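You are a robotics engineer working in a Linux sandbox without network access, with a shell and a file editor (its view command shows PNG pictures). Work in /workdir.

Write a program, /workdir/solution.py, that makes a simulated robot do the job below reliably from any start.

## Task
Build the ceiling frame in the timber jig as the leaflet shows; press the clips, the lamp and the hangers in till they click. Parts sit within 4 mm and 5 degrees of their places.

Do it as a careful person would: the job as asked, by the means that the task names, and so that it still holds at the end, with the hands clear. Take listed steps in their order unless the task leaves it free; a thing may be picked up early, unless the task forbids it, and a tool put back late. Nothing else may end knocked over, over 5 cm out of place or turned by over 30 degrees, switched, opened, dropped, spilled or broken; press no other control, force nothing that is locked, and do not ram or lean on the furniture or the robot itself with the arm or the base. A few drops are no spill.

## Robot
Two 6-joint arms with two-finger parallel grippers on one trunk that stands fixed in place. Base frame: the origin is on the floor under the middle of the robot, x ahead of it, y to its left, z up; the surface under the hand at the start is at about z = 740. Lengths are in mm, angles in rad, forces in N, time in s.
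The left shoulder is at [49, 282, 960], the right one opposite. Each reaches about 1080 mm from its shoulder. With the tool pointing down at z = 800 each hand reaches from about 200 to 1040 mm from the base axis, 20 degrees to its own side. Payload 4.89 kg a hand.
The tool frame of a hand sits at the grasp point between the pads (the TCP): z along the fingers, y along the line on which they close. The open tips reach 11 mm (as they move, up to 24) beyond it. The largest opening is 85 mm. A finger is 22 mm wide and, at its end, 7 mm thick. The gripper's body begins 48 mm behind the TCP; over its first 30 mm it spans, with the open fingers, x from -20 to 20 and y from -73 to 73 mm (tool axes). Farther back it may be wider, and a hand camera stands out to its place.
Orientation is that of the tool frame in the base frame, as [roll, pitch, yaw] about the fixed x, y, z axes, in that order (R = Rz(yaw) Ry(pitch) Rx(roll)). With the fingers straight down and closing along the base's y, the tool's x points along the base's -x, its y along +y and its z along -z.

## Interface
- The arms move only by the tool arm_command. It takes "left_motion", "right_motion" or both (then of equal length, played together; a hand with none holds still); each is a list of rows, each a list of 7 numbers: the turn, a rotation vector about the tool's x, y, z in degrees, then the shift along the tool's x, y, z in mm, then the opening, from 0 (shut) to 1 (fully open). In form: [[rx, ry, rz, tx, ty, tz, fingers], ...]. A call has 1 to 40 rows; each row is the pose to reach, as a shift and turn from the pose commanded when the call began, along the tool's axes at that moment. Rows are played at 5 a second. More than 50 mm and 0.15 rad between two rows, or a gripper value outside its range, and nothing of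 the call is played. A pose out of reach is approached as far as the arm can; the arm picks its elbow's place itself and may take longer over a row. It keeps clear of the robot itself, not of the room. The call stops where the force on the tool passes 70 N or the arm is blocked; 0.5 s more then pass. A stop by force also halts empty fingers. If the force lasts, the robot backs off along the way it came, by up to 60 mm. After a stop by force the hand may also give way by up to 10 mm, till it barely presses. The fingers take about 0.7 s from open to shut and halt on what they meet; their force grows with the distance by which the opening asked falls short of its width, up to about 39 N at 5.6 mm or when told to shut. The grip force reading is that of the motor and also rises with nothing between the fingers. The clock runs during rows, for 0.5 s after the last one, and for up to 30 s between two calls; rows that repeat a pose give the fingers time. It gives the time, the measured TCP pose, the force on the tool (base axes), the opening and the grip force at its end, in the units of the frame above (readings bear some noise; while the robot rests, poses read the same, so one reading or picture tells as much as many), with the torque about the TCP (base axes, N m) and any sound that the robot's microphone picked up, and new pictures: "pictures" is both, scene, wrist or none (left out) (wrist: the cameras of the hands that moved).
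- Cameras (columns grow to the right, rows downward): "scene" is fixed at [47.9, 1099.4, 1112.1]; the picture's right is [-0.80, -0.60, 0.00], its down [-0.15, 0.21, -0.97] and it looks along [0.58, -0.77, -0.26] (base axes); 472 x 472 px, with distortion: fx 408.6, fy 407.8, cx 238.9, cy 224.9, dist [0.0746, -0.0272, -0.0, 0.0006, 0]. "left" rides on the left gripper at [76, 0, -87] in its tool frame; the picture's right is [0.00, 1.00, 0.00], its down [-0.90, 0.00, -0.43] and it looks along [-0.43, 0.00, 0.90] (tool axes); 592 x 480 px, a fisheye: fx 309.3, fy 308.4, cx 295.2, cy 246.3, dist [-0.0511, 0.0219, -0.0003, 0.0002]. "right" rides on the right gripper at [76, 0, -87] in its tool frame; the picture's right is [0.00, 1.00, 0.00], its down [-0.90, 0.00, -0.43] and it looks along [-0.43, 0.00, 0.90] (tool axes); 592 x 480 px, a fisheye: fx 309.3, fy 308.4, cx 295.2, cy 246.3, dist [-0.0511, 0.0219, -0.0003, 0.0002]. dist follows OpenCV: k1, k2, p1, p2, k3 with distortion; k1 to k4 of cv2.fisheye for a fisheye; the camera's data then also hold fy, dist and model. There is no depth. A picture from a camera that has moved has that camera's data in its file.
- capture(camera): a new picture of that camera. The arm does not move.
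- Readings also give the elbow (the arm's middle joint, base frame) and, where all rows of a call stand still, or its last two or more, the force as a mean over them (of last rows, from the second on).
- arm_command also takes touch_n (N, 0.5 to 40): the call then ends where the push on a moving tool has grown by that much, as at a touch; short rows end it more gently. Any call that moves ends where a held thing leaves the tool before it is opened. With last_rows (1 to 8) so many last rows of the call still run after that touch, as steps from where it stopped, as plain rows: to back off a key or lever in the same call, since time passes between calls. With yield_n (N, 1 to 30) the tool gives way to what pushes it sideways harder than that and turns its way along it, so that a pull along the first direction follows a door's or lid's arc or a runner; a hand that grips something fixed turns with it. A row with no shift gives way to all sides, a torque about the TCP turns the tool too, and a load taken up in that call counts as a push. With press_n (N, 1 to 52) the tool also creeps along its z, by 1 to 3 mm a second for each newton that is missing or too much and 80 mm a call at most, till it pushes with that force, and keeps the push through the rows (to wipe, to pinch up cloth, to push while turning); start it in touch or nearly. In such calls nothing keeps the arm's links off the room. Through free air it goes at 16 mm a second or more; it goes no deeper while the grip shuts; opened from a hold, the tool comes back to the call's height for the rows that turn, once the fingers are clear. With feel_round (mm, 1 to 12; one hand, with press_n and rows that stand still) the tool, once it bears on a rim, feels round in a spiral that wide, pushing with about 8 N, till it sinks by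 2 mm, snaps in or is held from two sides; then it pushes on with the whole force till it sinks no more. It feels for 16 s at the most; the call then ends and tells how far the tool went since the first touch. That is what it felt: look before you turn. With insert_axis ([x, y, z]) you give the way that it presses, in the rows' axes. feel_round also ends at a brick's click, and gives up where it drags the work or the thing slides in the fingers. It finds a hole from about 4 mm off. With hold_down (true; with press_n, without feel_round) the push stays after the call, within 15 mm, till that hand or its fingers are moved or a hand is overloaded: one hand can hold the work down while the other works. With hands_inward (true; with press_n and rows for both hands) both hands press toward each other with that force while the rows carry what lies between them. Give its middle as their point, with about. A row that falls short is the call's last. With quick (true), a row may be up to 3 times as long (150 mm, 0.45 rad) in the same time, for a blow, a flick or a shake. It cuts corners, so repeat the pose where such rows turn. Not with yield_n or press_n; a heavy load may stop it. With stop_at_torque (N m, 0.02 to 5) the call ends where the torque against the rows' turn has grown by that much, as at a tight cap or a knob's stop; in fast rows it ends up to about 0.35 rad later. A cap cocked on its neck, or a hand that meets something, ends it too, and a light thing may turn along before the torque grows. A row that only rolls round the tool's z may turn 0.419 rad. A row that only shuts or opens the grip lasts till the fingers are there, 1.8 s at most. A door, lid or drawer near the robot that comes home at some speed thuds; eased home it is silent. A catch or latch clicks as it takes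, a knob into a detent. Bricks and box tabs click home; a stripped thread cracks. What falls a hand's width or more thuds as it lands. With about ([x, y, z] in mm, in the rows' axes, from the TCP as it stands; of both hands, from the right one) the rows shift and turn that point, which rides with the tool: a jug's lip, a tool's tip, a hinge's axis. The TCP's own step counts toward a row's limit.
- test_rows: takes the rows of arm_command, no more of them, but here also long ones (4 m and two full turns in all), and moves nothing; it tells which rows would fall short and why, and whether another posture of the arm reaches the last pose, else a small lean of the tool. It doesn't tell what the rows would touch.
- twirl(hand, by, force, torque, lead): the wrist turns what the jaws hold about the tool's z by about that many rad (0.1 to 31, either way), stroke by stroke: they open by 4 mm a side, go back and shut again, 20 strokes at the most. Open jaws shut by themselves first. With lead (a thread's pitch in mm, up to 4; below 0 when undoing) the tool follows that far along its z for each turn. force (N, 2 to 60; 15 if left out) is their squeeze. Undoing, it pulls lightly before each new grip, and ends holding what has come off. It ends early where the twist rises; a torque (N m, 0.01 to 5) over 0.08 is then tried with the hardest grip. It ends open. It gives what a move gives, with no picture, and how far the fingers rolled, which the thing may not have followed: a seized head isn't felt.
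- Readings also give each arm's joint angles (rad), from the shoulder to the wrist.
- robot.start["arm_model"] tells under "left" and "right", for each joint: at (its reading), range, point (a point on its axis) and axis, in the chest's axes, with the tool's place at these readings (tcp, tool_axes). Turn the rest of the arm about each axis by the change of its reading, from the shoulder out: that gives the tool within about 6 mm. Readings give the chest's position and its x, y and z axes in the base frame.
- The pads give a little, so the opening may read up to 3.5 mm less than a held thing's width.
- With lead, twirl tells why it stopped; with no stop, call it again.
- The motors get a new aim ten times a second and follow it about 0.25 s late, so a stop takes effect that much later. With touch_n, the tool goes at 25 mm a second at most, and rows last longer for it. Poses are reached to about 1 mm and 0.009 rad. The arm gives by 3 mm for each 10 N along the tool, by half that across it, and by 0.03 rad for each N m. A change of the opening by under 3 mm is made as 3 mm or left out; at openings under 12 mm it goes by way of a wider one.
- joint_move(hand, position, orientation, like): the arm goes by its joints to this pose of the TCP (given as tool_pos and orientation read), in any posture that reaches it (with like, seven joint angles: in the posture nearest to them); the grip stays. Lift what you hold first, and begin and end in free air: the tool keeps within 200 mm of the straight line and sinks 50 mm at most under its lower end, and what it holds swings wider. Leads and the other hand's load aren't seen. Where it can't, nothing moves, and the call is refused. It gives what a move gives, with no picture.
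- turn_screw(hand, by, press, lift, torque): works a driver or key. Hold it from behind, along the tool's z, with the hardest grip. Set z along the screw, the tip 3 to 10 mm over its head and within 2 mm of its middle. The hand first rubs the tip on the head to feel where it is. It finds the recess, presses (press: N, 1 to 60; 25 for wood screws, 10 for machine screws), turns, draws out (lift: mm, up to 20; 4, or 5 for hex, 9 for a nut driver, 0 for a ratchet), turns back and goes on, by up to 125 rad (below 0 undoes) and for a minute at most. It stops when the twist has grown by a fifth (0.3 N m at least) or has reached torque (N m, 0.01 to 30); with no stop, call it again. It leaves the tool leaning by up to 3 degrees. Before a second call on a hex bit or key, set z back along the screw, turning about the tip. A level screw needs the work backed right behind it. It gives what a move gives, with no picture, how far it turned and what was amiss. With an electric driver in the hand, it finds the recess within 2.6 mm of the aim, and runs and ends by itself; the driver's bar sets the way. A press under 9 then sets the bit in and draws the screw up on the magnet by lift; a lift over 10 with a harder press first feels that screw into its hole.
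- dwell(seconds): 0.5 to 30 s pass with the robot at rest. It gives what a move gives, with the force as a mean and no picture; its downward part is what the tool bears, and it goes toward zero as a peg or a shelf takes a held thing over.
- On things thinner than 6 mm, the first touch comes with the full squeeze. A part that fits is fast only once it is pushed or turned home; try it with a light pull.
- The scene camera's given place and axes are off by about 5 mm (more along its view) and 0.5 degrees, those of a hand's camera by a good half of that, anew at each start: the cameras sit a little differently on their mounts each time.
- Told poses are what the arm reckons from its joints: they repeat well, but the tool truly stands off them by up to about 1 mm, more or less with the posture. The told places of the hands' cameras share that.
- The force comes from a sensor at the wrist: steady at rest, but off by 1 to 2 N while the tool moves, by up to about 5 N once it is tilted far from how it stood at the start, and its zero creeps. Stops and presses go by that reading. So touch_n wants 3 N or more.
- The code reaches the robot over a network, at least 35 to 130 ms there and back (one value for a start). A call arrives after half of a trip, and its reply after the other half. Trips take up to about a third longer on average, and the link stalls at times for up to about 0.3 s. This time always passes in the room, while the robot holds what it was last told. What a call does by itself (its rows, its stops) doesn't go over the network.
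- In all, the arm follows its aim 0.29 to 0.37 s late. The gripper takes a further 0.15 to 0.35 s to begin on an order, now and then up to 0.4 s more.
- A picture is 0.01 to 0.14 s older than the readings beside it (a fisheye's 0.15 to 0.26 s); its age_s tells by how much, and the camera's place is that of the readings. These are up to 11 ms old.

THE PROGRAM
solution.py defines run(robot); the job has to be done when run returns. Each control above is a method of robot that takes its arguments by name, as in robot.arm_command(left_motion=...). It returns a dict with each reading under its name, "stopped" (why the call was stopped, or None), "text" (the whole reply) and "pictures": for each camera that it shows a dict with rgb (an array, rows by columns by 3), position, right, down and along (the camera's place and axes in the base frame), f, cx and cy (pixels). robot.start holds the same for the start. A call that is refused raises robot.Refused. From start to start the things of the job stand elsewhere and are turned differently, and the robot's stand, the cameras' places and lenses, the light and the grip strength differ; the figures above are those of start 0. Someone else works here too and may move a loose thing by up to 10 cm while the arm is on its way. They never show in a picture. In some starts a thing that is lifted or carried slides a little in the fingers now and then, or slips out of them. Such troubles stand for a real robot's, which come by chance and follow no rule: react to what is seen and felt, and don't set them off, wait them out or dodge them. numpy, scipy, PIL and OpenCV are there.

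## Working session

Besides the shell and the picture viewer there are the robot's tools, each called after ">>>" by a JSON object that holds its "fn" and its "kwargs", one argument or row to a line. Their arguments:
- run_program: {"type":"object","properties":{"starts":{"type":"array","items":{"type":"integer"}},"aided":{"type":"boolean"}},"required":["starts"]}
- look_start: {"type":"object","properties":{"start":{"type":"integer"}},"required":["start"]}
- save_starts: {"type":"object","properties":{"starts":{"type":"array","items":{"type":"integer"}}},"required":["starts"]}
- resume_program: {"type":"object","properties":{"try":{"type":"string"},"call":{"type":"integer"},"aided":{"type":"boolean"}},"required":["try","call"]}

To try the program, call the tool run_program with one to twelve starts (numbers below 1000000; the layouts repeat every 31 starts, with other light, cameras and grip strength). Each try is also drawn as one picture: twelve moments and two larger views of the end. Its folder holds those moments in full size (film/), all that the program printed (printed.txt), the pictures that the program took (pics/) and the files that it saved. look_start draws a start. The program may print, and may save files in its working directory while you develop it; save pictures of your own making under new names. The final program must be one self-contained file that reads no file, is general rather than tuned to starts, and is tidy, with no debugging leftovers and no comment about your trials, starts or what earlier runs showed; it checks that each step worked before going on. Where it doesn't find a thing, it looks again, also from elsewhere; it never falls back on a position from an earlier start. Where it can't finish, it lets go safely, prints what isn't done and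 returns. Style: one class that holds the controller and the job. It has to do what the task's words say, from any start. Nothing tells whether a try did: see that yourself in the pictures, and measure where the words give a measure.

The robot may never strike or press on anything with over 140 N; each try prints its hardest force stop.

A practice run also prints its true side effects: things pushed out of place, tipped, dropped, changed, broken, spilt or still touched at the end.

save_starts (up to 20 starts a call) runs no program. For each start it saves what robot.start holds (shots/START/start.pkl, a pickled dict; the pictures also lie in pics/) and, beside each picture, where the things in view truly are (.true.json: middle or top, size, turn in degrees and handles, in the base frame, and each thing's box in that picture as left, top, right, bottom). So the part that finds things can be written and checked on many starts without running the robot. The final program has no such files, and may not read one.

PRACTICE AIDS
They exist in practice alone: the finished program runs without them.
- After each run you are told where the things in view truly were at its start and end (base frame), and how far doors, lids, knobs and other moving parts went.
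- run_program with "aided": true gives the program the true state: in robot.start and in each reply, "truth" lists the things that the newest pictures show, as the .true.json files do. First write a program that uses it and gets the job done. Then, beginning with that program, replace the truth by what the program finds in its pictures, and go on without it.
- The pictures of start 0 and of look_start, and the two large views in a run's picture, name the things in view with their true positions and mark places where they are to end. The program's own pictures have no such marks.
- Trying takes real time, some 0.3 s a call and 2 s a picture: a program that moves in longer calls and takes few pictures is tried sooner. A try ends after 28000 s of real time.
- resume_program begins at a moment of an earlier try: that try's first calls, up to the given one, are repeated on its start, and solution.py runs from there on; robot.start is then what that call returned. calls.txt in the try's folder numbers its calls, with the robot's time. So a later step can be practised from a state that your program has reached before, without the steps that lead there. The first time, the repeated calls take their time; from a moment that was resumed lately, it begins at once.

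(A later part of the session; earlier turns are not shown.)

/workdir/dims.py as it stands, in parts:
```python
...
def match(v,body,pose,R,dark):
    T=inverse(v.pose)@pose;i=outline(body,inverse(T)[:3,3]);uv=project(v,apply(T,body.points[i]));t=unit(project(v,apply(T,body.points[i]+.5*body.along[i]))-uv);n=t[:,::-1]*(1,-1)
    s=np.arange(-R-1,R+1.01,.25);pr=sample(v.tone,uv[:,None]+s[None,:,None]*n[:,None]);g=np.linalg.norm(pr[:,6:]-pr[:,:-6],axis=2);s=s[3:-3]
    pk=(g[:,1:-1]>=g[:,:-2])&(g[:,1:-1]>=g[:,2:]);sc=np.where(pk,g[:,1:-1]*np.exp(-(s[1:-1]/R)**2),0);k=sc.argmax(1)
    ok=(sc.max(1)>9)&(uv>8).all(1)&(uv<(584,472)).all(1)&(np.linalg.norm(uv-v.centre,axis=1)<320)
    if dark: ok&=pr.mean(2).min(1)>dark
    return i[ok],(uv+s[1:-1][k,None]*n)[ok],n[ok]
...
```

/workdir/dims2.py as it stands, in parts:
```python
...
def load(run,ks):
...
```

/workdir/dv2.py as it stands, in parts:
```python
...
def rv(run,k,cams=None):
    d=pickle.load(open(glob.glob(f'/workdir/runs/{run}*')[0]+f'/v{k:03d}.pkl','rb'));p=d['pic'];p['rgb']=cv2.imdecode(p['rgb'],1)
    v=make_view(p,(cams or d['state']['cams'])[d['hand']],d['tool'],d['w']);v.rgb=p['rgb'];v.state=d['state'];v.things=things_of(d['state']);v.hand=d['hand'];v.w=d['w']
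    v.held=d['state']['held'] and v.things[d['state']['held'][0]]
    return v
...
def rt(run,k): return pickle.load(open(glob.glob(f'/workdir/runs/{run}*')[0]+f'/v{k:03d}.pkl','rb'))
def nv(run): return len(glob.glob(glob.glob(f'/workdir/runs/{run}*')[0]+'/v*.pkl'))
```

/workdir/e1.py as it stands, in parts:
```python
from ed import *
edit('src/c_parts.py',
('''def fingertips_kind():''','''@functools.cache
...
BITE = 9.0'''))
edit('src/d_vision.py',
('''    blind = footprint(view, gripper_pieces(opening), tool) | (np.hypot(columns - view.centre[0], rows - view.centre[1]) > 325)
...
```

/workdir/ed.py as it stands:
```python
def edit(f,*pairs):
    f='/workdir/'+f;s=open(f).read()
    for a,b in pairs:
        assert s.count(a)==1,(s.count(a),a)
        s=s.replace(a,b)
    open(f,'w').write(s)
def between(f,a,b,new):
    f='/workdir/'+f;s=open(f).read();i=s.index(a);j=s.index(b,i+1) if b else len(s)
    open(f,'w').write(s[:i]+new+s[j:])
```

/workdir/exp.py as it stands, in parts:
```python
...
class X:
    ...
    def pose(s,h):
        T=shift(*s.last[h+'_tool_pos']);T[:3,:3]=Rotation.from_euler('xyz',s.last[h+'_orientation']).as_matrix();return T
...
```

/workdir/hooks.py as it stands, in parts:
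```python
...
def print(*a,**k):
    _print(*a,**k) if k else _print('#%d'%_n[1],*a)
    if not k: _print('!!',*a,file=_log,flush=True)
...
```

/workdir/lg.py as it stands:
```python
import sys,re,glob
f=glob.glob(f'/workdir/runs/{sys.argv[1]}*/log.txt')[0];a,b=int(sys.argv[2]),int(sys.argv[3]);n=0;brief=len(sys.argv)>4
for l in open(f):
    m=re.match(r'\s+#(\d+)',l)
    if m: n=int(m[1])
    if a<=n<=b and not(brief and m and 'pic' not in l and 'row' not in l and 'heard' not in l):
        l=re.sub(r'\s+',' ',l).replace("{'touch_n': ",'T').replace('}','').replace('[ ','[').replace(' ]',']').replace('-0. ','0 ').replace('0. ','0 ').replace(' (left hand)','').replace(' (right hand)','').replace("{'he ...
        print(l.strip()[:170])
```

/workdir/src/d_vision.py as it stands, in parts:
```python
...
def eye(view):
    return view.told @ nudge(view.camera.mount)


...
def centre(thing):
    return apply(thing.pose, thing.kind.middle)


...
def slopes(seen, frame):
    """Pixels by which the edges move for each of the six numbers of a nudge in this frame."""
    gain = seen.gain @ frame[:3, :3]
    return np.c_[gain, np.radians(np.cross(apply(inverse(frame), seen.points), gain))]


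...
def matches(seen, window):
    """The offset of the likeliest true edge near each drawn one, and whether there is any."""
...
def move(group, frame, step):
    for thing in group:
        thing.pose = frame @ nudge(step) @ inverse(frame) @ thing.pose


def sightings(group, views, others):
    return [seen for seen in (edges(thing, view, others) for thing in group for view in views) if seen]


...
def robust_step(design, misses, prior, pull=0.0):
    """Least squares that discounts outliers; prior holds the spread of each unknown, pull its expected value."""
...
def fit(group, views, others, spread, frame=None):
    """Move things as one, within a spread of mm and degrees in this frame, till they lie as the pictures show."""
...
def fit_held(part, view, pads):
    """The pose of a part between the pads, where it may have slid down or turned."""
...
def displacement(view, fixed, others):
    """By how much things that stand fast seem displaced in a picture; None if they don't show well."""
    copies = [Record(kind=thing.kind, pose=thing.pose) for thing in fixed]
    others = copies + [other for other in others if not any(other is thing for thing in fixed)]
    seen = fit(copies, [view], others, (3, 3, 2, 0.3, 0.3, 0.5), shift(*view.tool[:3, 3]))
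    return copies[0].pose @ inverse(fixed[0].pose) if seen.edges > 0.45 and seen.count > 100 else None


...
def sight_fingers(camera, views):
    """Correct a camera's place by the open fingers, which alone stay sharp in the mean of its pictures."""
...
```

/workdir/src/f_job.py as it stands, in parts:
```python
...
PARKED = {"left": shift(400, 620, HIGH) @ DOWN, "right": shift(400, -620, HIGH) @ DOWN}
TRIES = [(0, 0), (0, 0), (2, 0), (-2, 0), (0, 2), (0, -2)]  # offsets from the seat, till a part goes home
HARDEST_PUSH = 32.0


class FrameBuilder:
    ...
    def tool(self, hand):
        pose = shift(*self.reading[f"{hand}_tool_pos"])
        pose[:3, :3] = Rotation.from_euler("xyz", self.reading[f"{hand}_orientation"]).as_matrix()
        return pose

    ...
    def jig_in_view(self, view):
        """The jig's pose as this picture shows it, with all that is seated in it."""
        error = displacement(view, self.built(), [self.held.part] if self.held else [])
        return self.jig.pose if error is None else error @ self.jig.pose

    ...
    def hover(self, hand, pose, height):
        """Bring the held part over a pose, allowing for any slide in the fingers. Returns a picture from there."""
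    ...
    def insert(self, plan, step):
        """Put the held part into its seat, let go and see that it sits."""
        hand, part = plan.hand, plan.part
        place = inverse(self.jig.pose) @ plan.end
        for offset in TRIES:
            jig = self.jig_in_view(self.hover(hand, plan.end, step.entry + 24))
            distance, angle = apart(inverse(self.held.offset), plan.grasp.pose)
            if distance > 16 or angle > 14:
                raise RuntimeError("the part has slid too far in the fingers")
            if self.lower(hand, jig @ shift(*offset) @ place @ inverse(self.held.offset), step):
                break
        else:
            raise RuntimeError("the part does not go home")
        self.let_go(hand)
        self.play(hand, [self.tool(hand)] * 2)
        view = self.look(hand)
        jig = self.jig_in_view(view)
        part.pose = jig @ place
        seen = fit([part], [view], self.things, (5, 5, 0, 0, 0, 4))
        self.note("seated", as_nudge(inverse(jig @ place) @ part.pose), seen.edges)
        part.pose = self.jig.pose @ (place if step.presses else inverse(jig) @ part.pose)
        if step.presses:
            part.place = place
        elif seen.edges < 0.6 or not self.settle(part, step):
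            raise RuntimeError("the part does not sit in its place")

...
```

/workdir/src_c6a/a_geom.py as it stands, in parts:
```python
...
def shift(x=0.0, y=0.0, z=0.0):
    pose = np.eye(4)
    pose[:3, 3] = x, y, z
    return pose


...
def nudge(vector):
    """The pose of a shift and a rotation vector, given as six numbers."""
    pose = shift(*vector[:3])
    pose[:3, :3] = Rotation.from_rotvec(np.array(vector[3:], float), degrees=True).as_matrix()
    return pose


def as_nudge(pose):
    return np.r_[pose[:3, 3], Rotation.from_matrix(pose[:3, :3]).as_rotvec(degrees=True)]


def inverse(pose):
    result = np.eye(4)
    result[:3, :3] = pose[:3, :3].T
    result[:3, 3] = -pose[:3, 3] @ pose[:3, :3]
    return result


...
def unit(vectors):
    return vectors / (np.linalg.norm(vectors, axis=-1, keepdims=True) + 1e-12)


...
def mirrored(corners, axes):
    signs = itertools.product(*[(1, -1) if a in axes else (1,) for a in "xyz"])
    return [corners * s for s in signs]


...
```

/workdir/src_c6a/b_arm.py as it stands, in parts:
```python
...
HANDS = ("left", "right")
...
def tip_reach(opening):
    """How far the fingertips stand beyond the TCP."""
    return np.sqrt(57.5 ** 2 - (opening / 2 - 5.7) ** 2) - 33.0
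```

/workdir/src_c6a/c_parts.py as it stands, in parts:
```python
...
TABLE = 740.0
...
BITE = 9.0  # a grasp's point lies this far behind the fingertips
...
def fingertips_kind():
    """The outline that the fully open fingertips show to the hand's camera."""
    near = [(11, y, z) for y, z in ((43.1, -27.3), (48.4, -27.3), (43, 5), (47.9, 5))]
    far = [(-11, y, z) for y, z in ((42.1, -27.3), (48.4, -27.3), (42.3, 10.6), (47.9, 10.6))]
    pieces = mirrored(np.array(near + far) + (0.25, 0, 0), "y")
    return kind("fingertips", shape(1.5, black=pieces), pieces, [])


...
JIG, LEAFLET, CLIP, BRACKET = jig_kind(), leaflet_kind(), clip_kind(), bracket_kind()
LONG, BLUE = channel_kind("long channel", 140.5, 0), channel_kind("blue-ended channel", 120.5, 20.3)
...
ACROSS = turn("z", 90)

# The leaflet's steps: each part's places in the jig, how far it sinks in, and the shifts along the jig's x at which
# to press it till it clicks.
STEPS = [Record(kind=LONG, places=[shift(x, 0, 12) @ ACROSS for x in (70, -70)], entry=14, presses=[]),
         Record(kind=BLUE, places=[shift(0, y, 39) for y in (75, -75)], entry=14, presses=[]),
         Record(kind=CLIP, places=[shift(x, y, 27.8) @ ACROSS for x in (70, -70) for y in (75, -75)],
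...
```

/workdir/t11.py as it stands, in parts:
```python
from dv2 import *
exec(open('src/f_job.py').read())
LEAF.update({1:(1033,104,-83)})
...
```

```bash
cd /workdir && export OMP_NUM_THREADS=1 OPENBLAS_NUM_THREADS=1 && cat > t58.py <<'EOF'
from dv2 import *
A=[];B=[]
for d in sorted(glob.glob('runs/01[3-6]_*')):
    S=sorted(glob.glob(d+'/state*'))
    if not S: continue
    st=pickle.load(open(S[0],'rb'));run=d[5:]
    V=[rv(run,k) for k in range(8)];c={h:Record(mount=np.zeros(6)) for h in HANDS}
    for v in V: v.camera=c[v.hand]
    for h in HANDS: sight_fingers(c[h],V);A.append(c[h].mount);B.append(st['cams'][h].mount)
A=np.array(A);B=np.array(B);print(len(A));print('fingers',A.mean(0),A.std(0));print('bundle',B.mean(0),B.std(0));print('diff',(B-A).mean(0),(B-A).std(0));print('left',B[::2].mean(0),'right',B[1::2].mean(0))
EOF
python t58.py; cat held.py; python held.py 016_start65 016_start91 016_start83 016_start76 016_start92 | cut -c1-250
```

```text
36
fingers [-0.37  1.66 -0.01  0.    0.    0.  ] [1.77 1.97 3.49 0.   0.   0.  ]
bundle [-0.54  1.85 -0.25  0.07  0.11  0.02] [1.84 2.14 3.66 0.19 0.18 0.2 ]
diff [-0.17  0.19 -0.25  0.07  0.11  0.02] [0.41 0.38 0.42 0.19 0.18 0.2 ]
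left [-0.55  1.58 -0.38  0.06  0.05  0.03] right [-0.54  2.12 -0.13  0.08  0.17  0.01]
import sys,re,glob,numpy as np
for run in sys.argv[1:]:
    f=glob.glob(f'/workdir/runs/{run}*/log.txt')[0];print('=====',run);cur=None;n=0;first=None
    for l in open(f):
        m=re.match(r'\s+#(\d+)',l)
        if m: n=int(m[1])
        if l.startswith('=='): cur=l[3:10];first=None
        if l.startswith('!!'): print(n,l.strip()[:90])
        m=re.search(r'HELD true \[(.*?)\] mine \[(.*?)\] tilt (\S+) (\S+) yaw (\S+) (\S+)',l)
        if m:
            a,b=[np.array(m[i].split(),float) for i in (1,2)];t=float(m[3]),float(m[4]);dy=(float(m[5])-float(m[6])+90)%180-90
            if first is None: first=a
            if np.abs(a-b).max()>2.2 or np.abs(a-first).max()>2.8 or abs(t[0]-t[1])>2.5: print(n,cur,'moved',(a-first).round(1),'err',(b-a).round(1),'tilt',t,'dyaw',dy)
            first=a
===== 016_start65
28 long ch moved [0. 0. 0.] err [-4.4  0.5 -1.2] tilt (0.0, 0.0) dyaw 0.0
30 long ch moved [-0.7  1.5 -0.3] err [-3.9  0.2 -0.7] tilt (0.0, 0.0) dyaw 0.0
44 long ch moved [0. 0. 0.] err [-4.4  0.1 -1. ] tilt (0.0, 1.0) dyaw 0.0
46 long ch moved [-0.7 -0.1  0.8] err [-3.7 -2.  -1.9] tilt (1.0, 0.0) dyaw 0.0
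53 long ch moved [-0.3 -0.9 -0.5] err [-3.5 -1.2 -1.7] tilt (3.0, 3.0) dyaw 0.0
60 long ch moved [-0.4  0.3 -0.3] err [-3.5 -1.5 -1.5] tilt (3.0, 3.0) dyaw 0.0
67 long ch moved [ 0.2  0.7 -1. ] err [-3.6 -2.  -1. ] tilt (3.0, 3.0) dyaw 0.0
74 long ch moved [ 0.4 -0.8  2.3] err [-2.8 -1.4 -1.2] tilt (2.0, 3.0) dyaw 0.0
81 long ch moved [0.3 0.3 0. ] err [-3.1 -1.7 -1.9] tilt (3.0, 3.0) dyaw 0.0
81 !! long channel: no room for the hand with this hold; looking again
83 long ch moved [ 0.6  0.1 -0.4] err [-3.8 -0.3 -1.1] tilt (1.0, 1.0) dyaw 0.0
103 long ch moved [-0.3 -0.5  0.6] err [ 0.  -1.6 -2.7] tilt (1.0, 0.0) dyaw 0.0
135 blue-en moved [0.3 0.4 1. ] err [-2.3 -0.3 -1.9] tilt (0.0, 0.0) dyaw 0.0
188 !! cross clip: the part slipped out of the fingers; looking again
206 cross c moved [0.6 0.8 3.1] err [-2.2  0.5 -1. ] tilt (0.0, 0.0) dyaw 0.0
226 cross c moved [-1.1 -0.4  3.6] err [-0.2  1.4 -0.6] tilt (0.0, 0.0) dyaw 0.0
243 lamp br moved [0. 0. 0.] err [-2.6 -2.1  1.1] tilt (0.0, 1.0) dyaw 0.0
245 lamp br moved [ 0.5 -0.8  5.1] err [-2.6 -1.3  0.8] tilt (0.0, 0.0) dyaw 0.0
277 !! ceiling hanger: the grasp missed; looking again
292 ceiling moved [0. 0. 0.] err [-4.8  0.2  1.5] tilt (90.0, 90.0) dyaw 89.0
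295 ceiling moved [-0.8  1.4  4.8] err [-2.8 -2.2 -1.9] tilt (3.0, 3.0) dyaw 0.0
327 ceiling moved [0. 0. 0.] err [-2.5  0.6  1.8] tilt (90.0, 90.0) dyaw 78.0
330 ceiling moved [-1.   2.3  0.8] err [-1.5 -2.4  0.6] tilt (1.0, 1.0) dyaw 0.0
===== 016_start91
120 cross c moved [0. 0. 0.] err [-2.6  3.2  0.6] tilt (0.0, 1.0) dyaw 0.0
194 !! lamp bracket: the grasp missed; looking again
209 lamp br moved [0. 0. 0.] err [-2.8 -2.  -0.6] tilt (0.0, 0.0) dyaw 0.0
211 lamp br moved [-0.1  0.3 -0.1] err [-2.9 -2.1  0. ] tilt (0.0, 0.0) dyaw 0.0
241 spot la moved [-0.4 -1.8  0.5] err [ 0.3  2.2 -2.3] tilt (0.0, 1.0) dyaw -28.0
259 ceiling moved [0. 0. 0.] err [-0.5  3.   0.2] tilt (90.0, 90.0) dyaw -42.0
===== 016_start83
28 long ch moved [0. 0. 0.] err [-2.6 -0.3  0.3] tilt (0.0, 0.0) dyaw 0.0
30 long ch moved [-0.3  0.1  0. ] err [-2.4  2.   0.4] tilt (0.0, 0.0) dyaw 0.0
37 long ch moved [ 0.5 -0.1  0. ] err [-3.   1.9  0.9] tilt (1.0, 1.0) dyaw 0.0
52 !! long channel: the part slipped out of the fingers; looking again
88 blue-en moved [-0.2  0.2  3.6] err [-0.8  0.1  0.1] tilt (0.0, 0.0) dyaw 0.0
139 cross c moved [-0.2 -0.1  6.1] err [-0.1  0.4 -0.5] tilt (1.0, 0.0) dyaw 0.0
212 spot la moved [0. 0. 0.] err [-0.9 -0.6 -3. ] tilt (81.0, 84.0) dyaw -77.0
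215 spot la moved [ 0.5 -1.1  0.4] err [-0.3  0.7 -1.5] tilt (3.0, 0.0) dyaw -30.0
236 ceiling moved [ 1.3 -0.1  1.4] err [-1.7  2.3  2.3] tilt (2.0, 1.0) dyaw 0.0
255 !! ceiling hanger: the part slipped out of the fingers; looking again
270 ceiling moved [0. 0. 0.] err [-2.9 -0.2 -1. ] tilt (90.0, 90.0) dyaw -5.0
274 !! ceiling hanger: the part slipped out of the fingers; looking again
===== 016_start76
43 !! long channel: the fingers met something; looking again
75 long ch moved [0. 0. 0.] err [-3.2  0.3 -0.8] tilt (0.0, 0.0) dyaw 0.0
77 long ch moved [-0.5  0.6 -0.1] err [-2.5 -2.1 -1. ] tilt (0.0, 0.0) dyaw 0.0
99 blue-en moved [0. 0. 0.] err [-2.7 -0.9 -1.4] tilt (0.0, 0.0) dyaw 0.0
152 cross c moved [0. 0. 0.] err [-1.5 -2.3  0.3] tilt (0.0, 0.0) dyaw 0.0
205 cross c moved [0. 0. 0.] err [-2.6 -0.6 -0.6] tilt (0.0, 0.0) dyaw 0.0
261 ceiling moved [0. 0. 0.] err [-2.6  0.  -0.9] tilt (90.0, 90.0) dyaw 74.0
274 ceiling moved [0. 0. 0.] err [-2.3 -2.2 -0.7] tilt (90.0, 91.0) dyaw 5.0
302 !! ceiling hanger: the part is not where it was; looking again
312 !! ceiling hanger: the part is not where it was; looking again
322 !! ceiling hanger: the part is not where it was; looking again
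332 !! ceiling hanger: the part is not where it was; looking again
342 !! ceiling hanger: the part is not where it was; looking again
===== 016_start92
26 !! long channel: the grasp missed; looking again
41 long ch moved [0. 0. 0.] err [-2.7 -1.8 -0.4] tilt (1.0, 1.0) dyaw 0.0
73 blue-en moved [0. 0. 0.] err [-3.2  2.4  0.6] tilt (0.0, 0.0) dyaw 0.0
89 blue-en moved [0. 0. 0.] err [-5.1  0.1  0.2] tilt (0.0, 0.0) dyaw 0.0
219 ceiling moved [0. 0. 0.] err [-4.  -1.1 -1.3] tilt (90.0, 90.0) dyaw -61.0
220 !! ceiling hanger: the part slipped out of the fingers; looking again
236 ceiling moved [0. 0. 0.] err [-3.3 -1.5 -0.9] tilt (90.0, 90.0) dyaw 12.0
```

```bash
cd /workdir && export OMP_NUM_THREADS=1 OPENBLAS_NUM_THREADS=1 && cat > t59.py <<'EOF'
from dv2 import *
# true mounts from all jig pictures of a run (both hands), then where the fingers appear
for run in sys.argv[1:]:
    V=[]
    for k in range(nv(run)):
        d=rt(run,k)
        if d['state']['things'] and np.linalg.norm(d['tool'][:3,3]-d['state']['things'][0][1][:3,3])<330 and len(V)<44: V.append(rv(run,k))
    cams=V[0].state['cams'];S=[rv(run,k,cams) for k in range(8)];old=[cams[h].mount for h in HANDS]
    for v in S: v.things=V[0].things[:1];v.held=None
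    V+=S
    for v in V: v.camera=cams[v.hand]
    D=np.eye(4);c=shift(*centre(V[0].things[0]))
    for w in (5,4,3,2,1.8):
        A=[];b=[];E=[]
        for v in V:
            F=[Record(kind=t.kind,pose=D@t.pose) for t in v.things if t.place is not None or t.kind is JIG]
            for s in sightings(F,[v],F+([v.held] if v.held else [])):
                o,g=matches(s,w);m=-slopes(s,eye(v));A.append(np.c_[m*(v.hand=='left'),m*(v.hand=='right'),slopes(s,c)][g]);b.append(o[g]);E.append(g&(abs(o)<1.1))
        st=robust_step(np.vstack(A),np.concatenate(b),np.array([3,3,3,.5,.5,.5]*2+[3,3,.001,.001,.001,.3]))
        for i,h in enumerate(HANDS): cams[h].mount=cams[h].mount+st[6*i:6*i+6]
        D=c@nudge(st[12:])@inverse(c)@D
    out={}
    for h,o in zip(HANDS,old):
        m=cams[h].mount.copy();fv=sight_fingers(cams[h],S);print(run,h,sum(v.hand==h for v in V),m,'survey-bundle',o-m,'fingers',(cams[h].mount-m)[:3],np.concatenate(E).mean().round(2),flush=True);out[h]=m
    pickle.dump(out,open(f'v/mount{run}.pkl','wb'))
EOF
(python t59.py 016_start65 016_start91 016_start83 016_start76 016_start92 015_start22 015_start25 > o1 2>&1 &) ; python t59.py 014_start11 014_start13 014_start14 014_start15 014_start18 014_start20 013_start7 > o2 2>&1; sleep 10; cat o1 o2
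```

```text
016_start65 left 33 [-1.19  1.19 -2.07 -0.1   0.01 -0.07] survey-bundle [-1.24  3.46 -0.33  0.32  0.06 -0.06] fingers [-1.09  2.76  0.28] 0.71
016_start65 right 18 [ 2.29 -0.13  0.76 -0.1   0.25 -0.12] survey-bundle [-1.22  0.99 -0.11  0.04  0.14 -0.02] fingers [-0.98  1.01 -0.33] 0.71
016_start91 left 31 [-1.06  2.14  5.72  0.13 -0.07  0.21] survey-bundle [ 2.18  1.51  0.34  0.14 -0.21  0.16] fingers [1.66 1.29 0.46] 0.66
016_start91 right 15 [-0.13  4.71 -1.35  0.16  0.18  0.25] survey-bundle [2.34 0.4  0.92 0.14 0.01 0.04] fingers [2.32 0.32 0.8 ] 0.66
016_start83 left 18 [ 2.76 -1.22 -6.27 -0.08  0.12  0.28] survey-bundle [ 1.17  0.59  0.5  -0.02 -0.07  0.05] fingers [0.99 0.57 0.46] 0.7
016_start83 right 28 [-0.31  2.32  4.99  0.15  0.1  -0.16] survey-bundle [ 1.55  1.21 -0.75  0.2  -0.01  0.05] fingers [ 1.47  0.95 -0.71] 0.7
016_start76 left 42 [ 0.99 -0.01 -0.08  0.24  0.15  0.19] survey-bundle [-1.29  2.35 -0.46  0.22  0.12  0.01] fingers [-1.13  1.84  0.15] 0.76
016_start76 right 10 [ 2.18  4.62  1.35  0.06  0.08 -0.  ] survey-bundle [-0.98  0.07 -1.13 -0.02  0.04  0.04] fingers [-0.98  0.11 -1.09] 0.76
016_start92 left 21 [-0.46  0.51 -3.97 -0.07  0.1   0.01] survey-bundle [-0.65  1.99  0.38  0.28 -0.01 -0.07] fingers [-0.6   1.55  0.66] 0.67
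016_start92 right 21 [-1.43 -2.86 -0.46 -0.24 -0.19  0.12] survey-bundle [-1.21  1.33 -0.21  0.08  0.14 -0.04] fingers [-0.92  1.21 -0.2 ] 0.67
015_start22 left 15 [ 1.12  0.86  2.83 -0.11 -0.27  0.03] survey-bundle [-1.05  2.26 -0.09  0.15  0.04  0.06] fingers [-1.01  2.04 -0.02] 0.73
015_start22 right 31 [-2.65  2.8  -3.76  0.13  0.24 -0.36] survey-bundle [-0.98  1.68  0.5   0.1   0.08  0.07] fingers [-0.93  1.63  0.42] 0.73
014_start11 left 22 [ 1.05  2.55  2.85 -0.37  0.12  0.2 ] survey-bundle [-1.1   2.52 -0.01  0.48 -0.12 -0.25] fingers [-1.06  1.66  0.49] 0.67
014_start11 right 21 [-1.6  -0.39  0.62  0.13  0.14 -0.23] survey-bundle [-0.73  2.01  0.65  0.19  0.08 -0.07] fingers [-0.55  1.85  0.43] 0.67
014_start13 left 13 [ 1.19 -3.06 -0.73 -0.5   0.42  0.23] survey-bundle [-0.02  3.22  0.1   0.14 -0.11  0.21] fingers [-0.44  3.    0.01] 0.69
014_start13 right 32 [-3.75  1.56  7.65 -0.11  0.36  0.23] survey-bundle [ 0.54  2.75  0.32  0.29 -0.01 -0.01] fingers [0.51 1.97 1.31] 0.69
014_start14 left 32 [ 0.39 -1.82 -1.7  -0.18  0.12  0.1 ] survey-bundle [ 0.21  3.14 -0.38  0.35  0.01 -0.07] fingers [0.28 2.54 0.12] 0.77
014_start14 right 9 [-0.53  0.27 -1.98 -0.26 -0.15  0.07] survey-bundle [-1.93  2.05 -0.27  0.25  0.23  0.06] fingers [-1.57  1.65 -0.18] 0.77
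014_start15 left 27 [ 0.65 -2.07 -2.5  -0.02  0.05 -0.24] survey-bundle [-1.02  0.58 -0.76  0.03  0.12  0.13] fingers [-0.96  0.11  0.33] 0.73
014_start15 right 14 [ 0.5   1.14 -4.08 -0.1   0.11 -0.01] survey-bundle [-0.09  0.4  -1.29  0.23 -0.07  0.19] fingers [-0.41 -0.33 -0.43] 0.73
014_start18 left 25 [-0.98 -0.19 -0.04  0.14  0.04  0.02] survey-bundle [ 2.16  0.68 -0.37  0.07 -0.15  0.07] fingers [ 1.84  0.54 -0.25] 0.7
014_start18 right 20 [-0.41 -0.06  4.35 -0.15 -0.01  0.02] survey-bundle [0.52 1.32 0.09 0.26 0.02 0.03] fingers [0.53 0.87 0.45] 0.7
014_start20 left 23 [-3.11 -1.78  1.99 -0.15 -0.18 -0.12] survey-bundle [-0.03  1.42 -0.35  0.18  0.07 -0.06] fingers [0.15 0.95 0.28] 0.72
014_start20 right 16 [ 0.61  1.25 -8.36 -0.19 -0.12 -0.15] survey-bundle [-0.43  1.1  -0.36  0.14  0.11  0.03] fingers [-0.25  0.27  1.02] 0.72
013_start7 left 5 [ 1.1  -1.64 -0.31  0.3   0.26  0.17] survey-bundle [ 0.46  0.77  1.01 -0.3  -0.26 -0.17] fingers [0.13 1.27 0.76] 0.77
013_start7 right 5 [-0.91  3.08 -2.48  0.04  0.03 -0.15] survey-bundle [-1.01  0.39 -1.17 -0.04 -0.03  0.15] fingers [-1.24  0.43 -1.14] 0.77
```

```bash
cd /workdir && export OMP_NUM_THREADS=1 OPENBLAS_NUM_THREADS=1 && cat > t60.py <<'EOF'
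from dv2 import *
import collections
def hovers(run):
    k=None;held=False
    for l in open(f'runs/{run}/log.txt'):
        m=re.match(r'\s+#\d+ pic (\d+)',l)
        if m: k=int(m[1]);held=False
        if 'inhand' in l: held=True
        if 'fit jig' in l and held: held=False;yield k
def truejig(run):
    for k in range(nv(run)-1,0,-1):
        T=[t['centre'] for t in rt(run,k)['truth'] if t['name']=='cross clip' and t['centre'][2]>780 and t['centre'][2]<791]
        if len(T)==4: return np.mean(T,0)
def disp(view,fixed,others,spreads,starts=[np.zeros(6)]):
    best=None
    for s in starts:
        copies=[Record(kind=t.kind,pose=t.pose) for t in fixed];O=copies+others;F=shift(*view.tool[:3,3]);move(copies,F,s)
        for sp in spreads: seen=fit(copies,[view],O,sp,F)
        seen.error=copies[0].pose@inverse(fixed[0].pose)
        if best is None or seen.edges>best.edges: best=seen
    return best
VAR={'old':lambda v,F,O:disp(v,F,O,[(3,3,2,.3,.3,.5)]),
 'twice':lambda v,F,O:disp(v,F,O,[(3,3,2,.3,.3,.5)]*2),
 'wide':lambda v,F,O:disp(v,F,O,[(6,6,4,.6,.6,.6)]),
 'wide2':lambda v,F,O:disp(v,F,O,[(6,6,4,.6,.6,.6),(4,4,4,1,1,1)]),
 'multi':lambda v,F,O:disp(v,F,O,[(4,4,3,.5,.5,.5)],[np.r_[x,y,0,0,0,0] for x,y in((0,0),(2.5,0),(-2.5,0),(0,2.5),(0,-2.5))])}
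if __name__=='__main__':
  R=[]
  for run in sys.argv[2:]:
    J=truejig(run)
    for k in hovers(run):
        v=rv(run,k);t=v.held;t.pose=fit_held(t,v,v.tool@shift(z=tip_reach(v.w)-BITE)).pose
        q=min([x['centre'] for x in rt(run,k)['truth'] if x['name']==t.kind.name],key=lambda x:np.linalg.norm(x-centre(t)))
        F=[x for x in v.things if x.kind is JIG or x.place is not None];o={}
        for n,f in VAR.items():
            s=f(v,F,[t]);jig=(s.error@F[0].pose)[:3,3];e=(centre(t)-jig)-(q-np.r_[J[:2],TABLE]);x=unit(v.tool[:2,0]);o[n]=(e[:2]@x,e[0]*-x[1]+e[1]*x[0],e[2],s.edges)
        R.append((run,k,t.kind.name,o))
  pickle.dump(R,open(sys.argv[1],'wb'))
EOF
cat > t61.py <<'EOF'
import pickle,numpy as np
np.set_printoptions(precision=2,suppress=True,linewidth=200)
R=pickle.load(open('v/r1.pkl','rb'))+pickle.load(open('v/r2.pkl','rb'))
for kind in dict.fromkeys(r[2] for r in R):
    print(kind,sum(r[2]==kind for r in R))
    for n in R[0][3]:
        E=np.array([r[3][n] for r in R if r[2]==kind]);print('   %-6s'%n,'mean',E.mean(0),'sd',E.std(0)[:3],'max',abs(E).max(0)[:3],'mine',E[:,3].min().round(2))
EOF
(python t60.py v/r1.pkl 016_start65 016_start91 016_start83 016_start76  > o1 2>&1 &) ; time python t60.py v/r2.pkl 014_start11 014_start13 016_start92 015_start22 015_start25 > o2 2>&1; sleep 20; cat o1 o2; python t61.py
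```

```text
long channel 29
   old    mean [-1.48  0.33  0.5   0.68] sd [1.35 0.74 0.44] max [3.37 1.63 1.36] mine 0.47
   twice  mean [-1.13  0.36  0.29  0.74] sd [1.52 0.64 0.39] max [3.16 1.53 1.13] mine 0.6
   wide   mean [-0.63  0.32  0.32  0.77] sd [1.63 0.63 0.42] max [3.17 1.53 1.2 ] mine 0.65
   wide2  mean [-0.55  0.27  0.26  0.79] sd [1.67 0.6  0.41] max [3.15 1.5  1.12] mine 0.67
   multi  mean [-0.42  0.34  0.39  0.78] sd [1.66 0.61 0.41] max [3.18 1.49 1.26] mine 0.64
blue-ended channel 18
   old    mean [ 0.16 -0.12  0.09  0.84] sd [0.59 0.48 0.37] max [1.5  1.05 0.83] mine 0.73
   twice  mean [ 0.19 -0.13 -0.01  0.85] sd [0.6  0.5  0.35] max [1.52 1.21 0.7 ] mine 0.76
   wide   mean [ 0.18 -0.13  0.    0.85] sd [0.59 0.49 0.34] max [1.5  1.21 0.68] mine 0.78
   wide2  mean [ 0.17 -0.12 -0.02  0.86] sd [0.57 0.5  0.33] max [1.39 1.29 0.7 ] mine 0.76
   multi  mean [ 0.18 -0.08  0.05  0.86] sd [0.59 0.58 0.34] max [1.46 1.67 0.65] mine 0.77
cross clip 36
   old    mean [-0.12 -0.17 -0.72  0.84] sd [0.61 0.54 0.52] max [1.42 1.18 1.83] mine 0.74
   twice  mean [-0.11 -0.15 -0.76  0.84] sd [0.61 0.54 0.51] max [1.42 1.2  1.93] mine 0.75
   wide   mean [-0.13 -0.15 -0.75  0.84] sd [0.6  0.54 0.51] max [1.36 1.21 1.92] mine 0.74
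   wide2  mean [-0.18 -0.13 -0.76  0.85] sd [0.6  0.55 0.52] max [1.27 1.25 1.96] mine 0.74
   multi  mean [-0.13 -0.16 -0.74  0.85] sd [0.61 0.54 0.5 ] max [1.38 1.22 1.87] mine 0.76
lamp bracket 9
   old    mean [ 0.25  0.12 -0.63  0.83] sd [0.7  0.29 0.41] max [1.46 0.77 1.18] mine 0.77
   twice  mean [ 0.26  0.13 -0.66  0.84] sd [0.67 0.3  0.47] max [1.45 0.73 1.21] mine 0.79
   wide   mean [ 0.24  0.12 -0.65  0.84] sd [0.67 0.31 0.47] max [1.42 0.77 1.2 ] mine 0.79
   wide2  mean [ 0.2   0.15 -0.63  0.84] sd [0.66 0.32 0.53] max [1.36 0.8  1.2 ] mine 0.79
   multi  mean [ 0.24  0.1  -0.65  0.84] sd [0.7  0.31 0.44] max [1.44 0.76 1.21] mine 0.79
spot lamp 9
   old    mean [ 0.57 -0.18  0.27  0.76] sd [0.97 0.32 0.69] max [2.46 0.73 1.48] mine 0.71
   twice  mean [ 0.49 -0.17  0.18  0.77] sd [1.03 0.32 0.72] max [2.48 0.76 1.43] mine 0.72
   wide   mean [ 0.44 -0.17  0.18  0.77] sd [1.03 0.32 0.72] max [2.45 0.78 1.41] mine 0.71
   wide2  mean [ 0.32 -0.17  0.13  0.78] sd [1.08 0.32 0.74] max [2.46 0.81 1.38] mine 0.72
   multi  mean [ 0.52 -0.19  0.22  0.78] sd [1.02 0.3  0.7 ] max [2.45 0.76 1.44] mine 0.71
ceiling hanger 18
   old    mean [-0.53  0.05 -0.52  0.74] sd [0.96 0.56 0.83] max [1.74 1.59 2.42] mine 0.6
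   twice  mean [-0.62  0.06 -0.64  0.75] sd [1.07 0.55 0.78] max [2.06 1.64 2.38] mine 0.61
   wide   mean [-0.66  0.06 -0.62  0.75] sd [1.07 0.56 0.79] max [2.09 1.61 2.41] mine 0.61
   wide2  mean [-0.78  0.08 -0.64  0.76] sd [1.15 0.55 0.79] max [2.23 1.63 2.46] mine 0.61
   multi  mean [-0.6   0.08 -0.6   0.75] sd [1.02 0.55 0.8 ] max [1.97 1.65 2.44] mine 0.61
real	3m14.189s
user	3m8.177s
sys	0m5.184s
```

```bash
cd /workdir && python - <<'EOF'
import pickle,numpy as np
R=pickle.load(open('v/r1.pkl','rb'))+pickle.load(open('v/r2.pkl','rb'))
for r in R:
    if r[2]=='long channel': print(r[0],r[1],*['%s %.1f e%d'%(n,v[0],100*v[3]) for n,v in r[3].items()],sep='  ')
EOF
```

```text
016_start65  10  old -1.9 e59  twice -1.6 e74  wide -1.6 e77  wide2 -1.6 e82  multi -1.4 e78
016_start65  14  old -3.0 e51  twice -2.3 e59  wide -0.9 e65  wide2 -0.7 e69  multi -0.8 e65
016_start65  15  old -3.1 e56  twice -2.7 e59  wide -1.0 e65  wide2 -0.7 e67  multi -0.7 e64
016_start65  16  old -3.2 e64  twice -2.9 e67  wide -1.2 e69  wide2 -0.7 e73  multi -0.7 e69
016_start65  17  old -3.4 e67  twice -3.1 e72  wide -2.2 e73  wide2 -2.0 e74  multi -1.2 e72
016_start65  18  old -2.5 e66  twice -2.2 e67  wide -1.4 e68  wide2 -1.2 e69  multi -0.1 e69
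016_start65  26  old 0.6 e57  twice 1.2 e60  wide 2.8 e67  wide2 3.0 e68  multi 3.0 e66
016_start91  10  old -2.2 e79  twice -2.2 e81  wide -2.2 e80  wide2 -2.2 e82  multi -2.2 e79
016_start91  11  old -3.2 e83  twice -3.2 e81  wide -3.2 e82  wide2 -3.2 e81  multi -3.2 e81
016_start91  12  old -2.6 e84  twice -2.7 e85  wide -2.7 e85  wide2 -2.7 e84  multi -2.7 e84
016_start91  13  old -2.9 e81  twice -2.8 e80  wide -2.9 e78  wide2 -2.9 e82  multi -2.8 e80
016_start91  14  old -2.8 e82  twice -2.8 e81  wide -2.9 e83  wide2 -2.9 e83  multi -2.8 e83
016_start91  18  old -0.6 e68  twice -0.7 e75  wide -0.8 e76  wide2 -0.8 e76  multi -0.8 e76
016_start83  10  old -1.0 e80  twice -0.7 e86  wide -0.7 e86  wide2 -0.6 e87  multi -0.5 e86
016_start83  11  old -1.8 e81  twice -1.5 e84  wide -1.5 e85  wide2 -1.4 e86  multi -1.3 e85
016_start83  20  old 0.3 e65  twice 0.6 e66  wide 1.4 e71  wide2 1.5 e72  multi 1.8 e70
016_start76  22  old 1.9 e70  twice 2.3 e79  wide 2.4 e82  wide2 2.5 e83  multi 2.3 e83
016_start76  26  old -2.1 e66  twice -2.0 e69  wide -2.0 e71  wide2 -2.1 e72  multi -2.0 e70
016_start76  27  old -1.0 e71  twice -0.8 e75  wide -0.8 e74  wide2 -0.8 e74  multi -0.9 e75
014_start11  10  old -0.2 e47  twice 1.2 e72  wide 1.8 e86  wide2 2.0 e88  multi 2.0 e86
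014_start11  14  old 0.2 e56  twice 0.2 e65  wide 0.1 e66  wide2 0.0 e74  multi 0.2 e66
014_start13  10  old -1.5 e48  twice -0.5 e74  wide -0.2 e86  wide2 -0.1 e87  multi -0.1 e84
014_start13  14  old -2.0 e57  twice -1.7 e63  wide 0.6 e75  wide2 0.9 e74  multi 0.8 e74
016_start92  14  old -1.0 e69  twice -0.1 e83  wide 0.0 e88  wide2 0.1 e88  multi 0.1 e88
016_start92  18  old 0.7 e64  twice 1.5 e74  wide 1.7 e75  wide2 1.9 e79  multi 2.0 e78
015_start22  10  old -0.6 e58  twice 0.7 e79  wide 1.1 e85  wide2 1.1 e86  multi 1.1 e85
015_start22  14  old -1.2 e54  twice -1.0 e63  wide 1.0 e70  wide2 1.1 e73  multi 1.5 e72
015_start25  10  old -1.2 e84  twice -1.2 e85  wide -1.2 e84  wide2 -1.2 e84  multi -1.2 e84
015_start25  14  old -1.7 e80  twice -1.8 e80  wide -1.9 e80  wide2 -2.0 e80  multi -1.8 e81
```

```bash
cd /workdir && export OMP_NUM_THREADS=1 OPENBLAS_NUM_THREADS=1 && python - <<'EOF'
from ed import *
edit('src/c_parts.py',('''    near = [(11, y, z) for y, z in ((43.1, -27.3), (48.4, -27.3), (43, 5), (47.9, 5))]
    far = [(-11, y, z) for y, z in ((42.1, -27.3), (48.4, -27.3), (42.3, 10.6), (47.9, 10.6))]
    pieces = mirrored(np.array(near + far) + (0.25, 0, 0), "y")
''','''    near = [(12.5, y, z) for y, z in ((43.1, -26.7), (48.4, -26.7), (43, 5.6), (47.9, 5.6))]
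    far = [(-9.5, y, z) for y, z in ((42.1, -26.7), (48.4, -26.7), (42.3, 11.2), (47.9, 11.2))]
    pieces = mirrored(np.array(near + far), "y")
'''),
('''# The leaflet's steps: each part's places in the jig, how far it sinks in, and the shifts along the jig's x at which
# to press it till it clicks.
STEPS = [Record(kind=LONG, places=[shift(x, 0, 12) @ ACROSS for x in (70, -70)], entry=14, presses=[]),
''','''# The leaflet's steps: each part's places in the jig, how far it sinks in, and the shifts along the jig's x at which
# to press it till it clicks.
STEPS = [Record(kind=LONG, places=[shift(x, 0, 12) @ ACROSS for x in (70, -70)], entry=14, presses=[]),
'''))
edit('src/d_vision.py',('(3, 3, 2, 0.3, 0.3, 0.5), shift(*view.tool[:3, 3]))','(6, 6, 4, 0.6, 0.6, 0.6), shift(*view.tool[:3, 3]))'))
edit('src/f_job.py',
('''TRIES = [(0, 0), (0, 0), (2, 0), (-2, 0), (0, 2), (0, -2)]  # offsets from the seat, till a part goes home
''','''TRIES = [(0, 0), (0, 0), (2, 0), (-2, 0), (0, 2), (0, -2)]  # offsets from the seat, till a part goes home
LENGTHWISE_TRIES = [(0, 0), (3, 0), (-3, 0), (0, 0), (5, 0), (-5, 0)]
'''),
('for offset in TRIES:','for offset in LENGTHWISE_TRIES if part.kind.doubt else TRIES:'),
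('jig @ shift(*offset) @ place @ inverse','jig @ place @ shift(*offset) @ inverse'))
EOF
python t58.py; python lg.py 016_start91 29 75 b | grep -v "pic\|HELD"
```

```text
36
fingers [-0.37  0.29 -0.03  0.    0.    0.  ] [1.77 1.97 3.49 0.   0.   0.  ]
bundle [-0.54  1.85 -0.25  0.07  0.11  0.02] [1.84 2.14 3.66 0.19 0.18 0.2 ]
diff [-0.17  1.56 -0.23  0.07  0.11  0.02] [0.41 0.37 0.43 0.19 0.18 0.2 ]
left [-0.55  1.58 -0.38  0.06  0.05  0.03] right [-0.54  2.12 -0.13  0.08  0.17  0.01]
inhand [0.3 1.9 0.4 -0.1 0 0.1] e0.75
fit jig [-0.7 0.3 0.2 0 0 0.1] e0.80 c0.78 sh0.21
#33 t98 l 8 T6 [716.2 196.3 788.2] F [-0.1 0.3 -1.4] w 59.8 row 6: touch
* touch [1. -0.2 8.6]
#34 t99 l 5 T13 [715.8 198.3 784.2] F [-0.1 2.8 -1.] w 59.8 row 5: touch
* touch [0.6 1.8 4.6]
inhand [-0.2 -0.4 -0.4 -0.1 2. 0.2] e0.69
fit jig [-0.6 0.2 0.5 0 0 -0.1] e0.83 c0.78 sh0.21
#40 t108 l 8 T6 [714.3 197.1 784.8] F [0.7 2.6 0.1] w 59.8 row 8: touch
* touch [-0.5 1.1 5.5]
#41 t109 l 4 T13 [714.8 197. 784.6] F [-0.7 2. 1.5] w 59.8 row 4: touch
* touch [0 1. 5.3]
inhand [-0.1 0.2 -0.2 0 2.1 -0.] e0.79
fit jig [-0.7 0.2 0.4 0 0 -0.1] e0.84 c0.82 sh0.21
#47 t117 l 8 T6 [717.2 196.7 788.4] F [0.2 3.1 0.6] w 59.8 row 5: touch
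* touch [0.3 1.1 9.6]
#48 t118 l 5 T13 [716.9 196.1 786.8] F [-0.3 0.8 -2.1] w 59.8 row 4: touch
* touch [0 0.5 8.]
inhand [-0.1 0 0.4 -0.1 1.8 0.1] e0.70
fit jig [-0.9 0.1 0.3 0 0 -0.] e0.82 c0.78 sh0.21
#54 t126 l 8 T6 [712.7 195.4 788.9] F [0 3.4 -0.8] w 59.8 row 5: touch
* touch [-0.1 0.4 10.]
#55 t127 l 6 T13 [713.5 196.4 783.6] F [0 3.7 1.] w 59.8 row 6: touch
* touch [0.7 1.4 4.7]
inhand [0.1 -0.6 -0.4 0 1.8 0.1] e0.79
fit jig [-0.6 -0.1 0.4 0 0 -0.1] e0.83 c0.79 sh0.22
#61 t136 l 8 T6 [714.9 196.7 778.8] F [-0.2 0.7 -0.3] w 59.8 row 8: touch
* touch [0.4 0 0.2]
fit jig [-0.7 0 0.3 0 0 -0.1] e0.74 c0.61 sh0.49
fit long c [0 0.4 0 0 0 0.2] e0.83 c0.97 sh0.80
* seated [0 0.4 0 0 0 0.2] 0.83
== long channel direct left cost 4.2 from [803.9 413.2 753.5] to [854. 197.9 752.] tilt 15,15
fit long c [1.5 2.3 0 0 0 -0.1] e0.90 c0.99 sh0.83
inhand [-0.1 0.1 -0.9 0 0.1 -0.] e0.82
inhand [-0.1 2.3 0.2 -0.1 0 0.] e0.77
fit jig [2.5 -0.1 1. 0 0 -0.] e0.69 c0.79 sh0.49
```

```bash
cd /workdir && export OMP_NUM_THREADS=1 OPENBLAS_NUM_THREADS=1 && python - <<'EOF'
from ed import *
edit('src/f_job.py',
('''LENGTHWISE_TRIES = [(0, 0), (3, 0), (-3, 0), (0, 0), (5, 0), (-5, 0)]
''',''),
('''TRIES = [(0, 0), (0, 0), (2, 0), (-2, 0), (0, 2), (0, -2)]''','''TRIES = [(0, 0), (0, 0), (0, 1.5), (0, -1.5), (2, 0), (-2, 0)]'''),
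('''        place = inverse(self.jig.pose) @ plan.end
        for offset in LENGTHWISE_TRIES if part.kind.doubt else TRIES:
            jig = self.jig_in_view(self.hover(hand, plan.end, step.entry + 24))
''','''        place, along = inverse(self.jig.pose) @ plan.end, 0.0
        for attempt, (x, y) in enumerate(TRIES):
            before = self.held.offset
            jig = self.jig_in_view(self.hover(hand, plan.end, step.entry + 24))
            tipped = as_nudge(inverse(before) @ self.held.offset)[4]
            if attempt and part.kind.doubt and abs(tipped) > 1:  # one end of a channel has caught: shun that end
                along += 2.5 * np.sign(tipped)
'''),
('jig @ place @ shift(*offset) @ inverse','jig @ place @ shift(along + x, y) @ inverse'))
EOF
python lg.py 016_start83 45 80 b | grep -v "pic"; python lg.py 016_start83 250 302 b | grep -v "pic"
```

```text
fit long c [-0.6 -0.7 0 0 0 -0.1] e0.99 c1.01 sh0.87
inhand [-0.3 -0.2 -0.5 0.3 0 0.1] e0.83
HELD true [2.9 -0.6 14.1] mine [0.9 -0.2 14.4] tilt 0 0 yaw -7.0 173
#52 t130 l 21 [795.4 97.3 867.8] F [0.4 1.8 -0.9] w 10.3 row 14: the held thing left the tool
!! long channel: the part slipped out of the fingers; looking again
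fit jig [1.2 -1.1 -0.2 0 0 0.1] e0.71 c0.75 sh0.84
fit jig [1.3 -0.1 -0.3 0 -0.1 0.] e0.76 c0.70 sh0.96
fit jig [0.2 0.3 0 0 0 0.] e0.74 c0.72 sh0.71
* askew (array([763.5, 143.2, 775.3]), array([0 , -0.4, 0.9]), np.float64(0.8114963318062876), np.float64(0.8119785298721226)) []
relocated True [763.5 143.2 775.3] [0 -0.4 0.9] true [([763.0, 143.0, 775.0], 20)]
== long channel direct right cost 11.7 from [763.5 143.2 775.3] to [805.3 49.5 752.] tilt 26,15
fit long c [0.4 2.2 0 -0.4 0 0.1] e0.86 c0.87 sh0.84
inhand [-0.4 1.5 -0.6 -0.1 0.6 1.1] e0.63
HELD true [1.4 0.3 14.9] mine [0.9 1.5 13.7] tilt 19 21 yaw -67.0 112
inhand [0 -0.2 0.6 -0.3 -0.2 -0.1] e0.65
HELD true [1.1 -0.7 15.4] mine [1. 1.4 14.4] tilt 2 0 yaw -90.0 90
fit jig [-1.5 0.4 0.7 0 0.1 -0.] e0.65 c0.81 sh0.49
#74 t206 r 8 T6 [805.2 46.9 781.4] F [0.8 0.2 -0.4] w 60.8 row 8: touch
* touch [0.1 -0.2 1.1]
fit jig [-1.4 1.8 0.6 0 0 0.1] e0.63 c0.68 sh0.62
fit long c [0 -0.6 0 0 0 -0.1] e0.96 c0.96 sh0.82
* seated [0 -0.6 0 0 0 -0.1] 0.96
== blue-ended channel direct left cost 2.0 from [697.4 552.4 753.5] to [735.5 124.7 779.] tilt 0,0
fit ceilin [-2.1 1.6 0 0 0 0.1] e0.82 c0.97 sh1.00
#255 t566 r 2 [990.7 -142.8 822.9] F [-0.8 0.3 0.8] w 0.0 row 2: the held thing left the tool
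!! ceiling hanger: the part slipped out of the fingers; looking again
fit jig [-0.3 0.3 0 0 0 -0.] e0.76 c0.81 sh0.06
fit jig [-0.2 1.6 0.4 0.1 0 -0.] e0.74 c0.59 sh0.35
fit jig [-0.3 0.7 0.4 0 0 -0.] e0.78 c0.52 sh0.52
* askew (array([1029.3, -153.5, 750.5]), array([-0.8, -0.5, -0.3]), np.float64(0.25090242248213024), np.float64(0.29768946342073344)) [np.float64(0.7132983819459873)]
relocated True [1013.8 -161. 756.] [-1. 0 -0.] true [([1014.0, -161.0, 756.0], 90)]
== ceiling hanger RELAY right cost 13.4 from [1013.8 -161. 756.] to [590.1 -240 756.] tilt 30,30
fit ceilin [-2.9 -0.1 0 0 0 0.4] e0.80 c1.00 sh1.00
HELD true [13.2 0.2 26.5] mine [10.3 0 25.5] tilt 90 90 yaw -22.0 163
HELD true [12.5 -0.5 26.3] mine [10.3 0 25.5] tilt 90 90 yaw 153.0 -13
#274 t630 r 10 T4 [671.7 -239.6 787.8] F [1.4 -0.5 -2.5] w 0.0 row 1: the held thing left the tool
!! ceiling hanger: the part slipped out of the fingers; looking again
fit jig [1.3 0.1 0.3 0 0 -0.] e0.76 c0.57 sh0.50
fit jig [0.5 0.6 0.4 0 0 0.] e0.77 c0.60 sh0.84
fit jig [0 0.6 0.1 0 0 0.] e0.78 c0.49 sh0.98
* askew (array([611.9, -227.5, 801.3]), array([0.3, 0 , 1.]), np.float64(0.25093664924722875), np.float64(0.25108409567098244)) [np.float64(0.6795042462219887)]
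relocated True [642.8 -239.9 756.] [-1. 0 -0.] true [([644.0, -240.0, 756.0], 90)]
== ceiling hanger direct right cost 4.9 from [642.8 -239.9 756.] to [735.5 124.7 792.3] tilt 45,45
fit ceilin [-2.1 0.1 0 0 0 -0.2] e0.87 c0.97 sh0.93
inhand [-0.6 0.1 0.7 0 0.3 -0.2] e0.89
HELD true [-16.3 -0.9 -2.2] mine [-18.1 0.2 -2.2] tilt 90 90 yaw -123.0 120
inhand [0.7 -0.1 -0.2 -0.1 -0.1 0.2] e0.92
HELD true [-16.6 -0.4 -1.5] mine [-17.4 -0.1 -2.4] tilt 0 0 yaw 180.0 0
fit jig [-0.8 0.7 1.3 0 0.1 0.] e0.71 c0.54 sh0.90
#294 t697 r 9 T6 [724.3 125.3 840.6] F [-1.4 1.3 3.6] w 31.9 row 9: touch
* touch [0.2 -0.2 1.2]
#295 t699 r 6 [724.2 125.6 839.3] F [-2.6 -1.7 18.7] w 31.9 'snap'
fit jig [-0.7 0.8 1.3 0 0 0.] e0.69 c0.56 sh0.93
fit ceilin [-0.5 -0.1 0 0 0 -0.1] e0.73 c0.50 sh1.00
* seated [-0.5 -0.1 0 0 0 -0.1] 0.73
```

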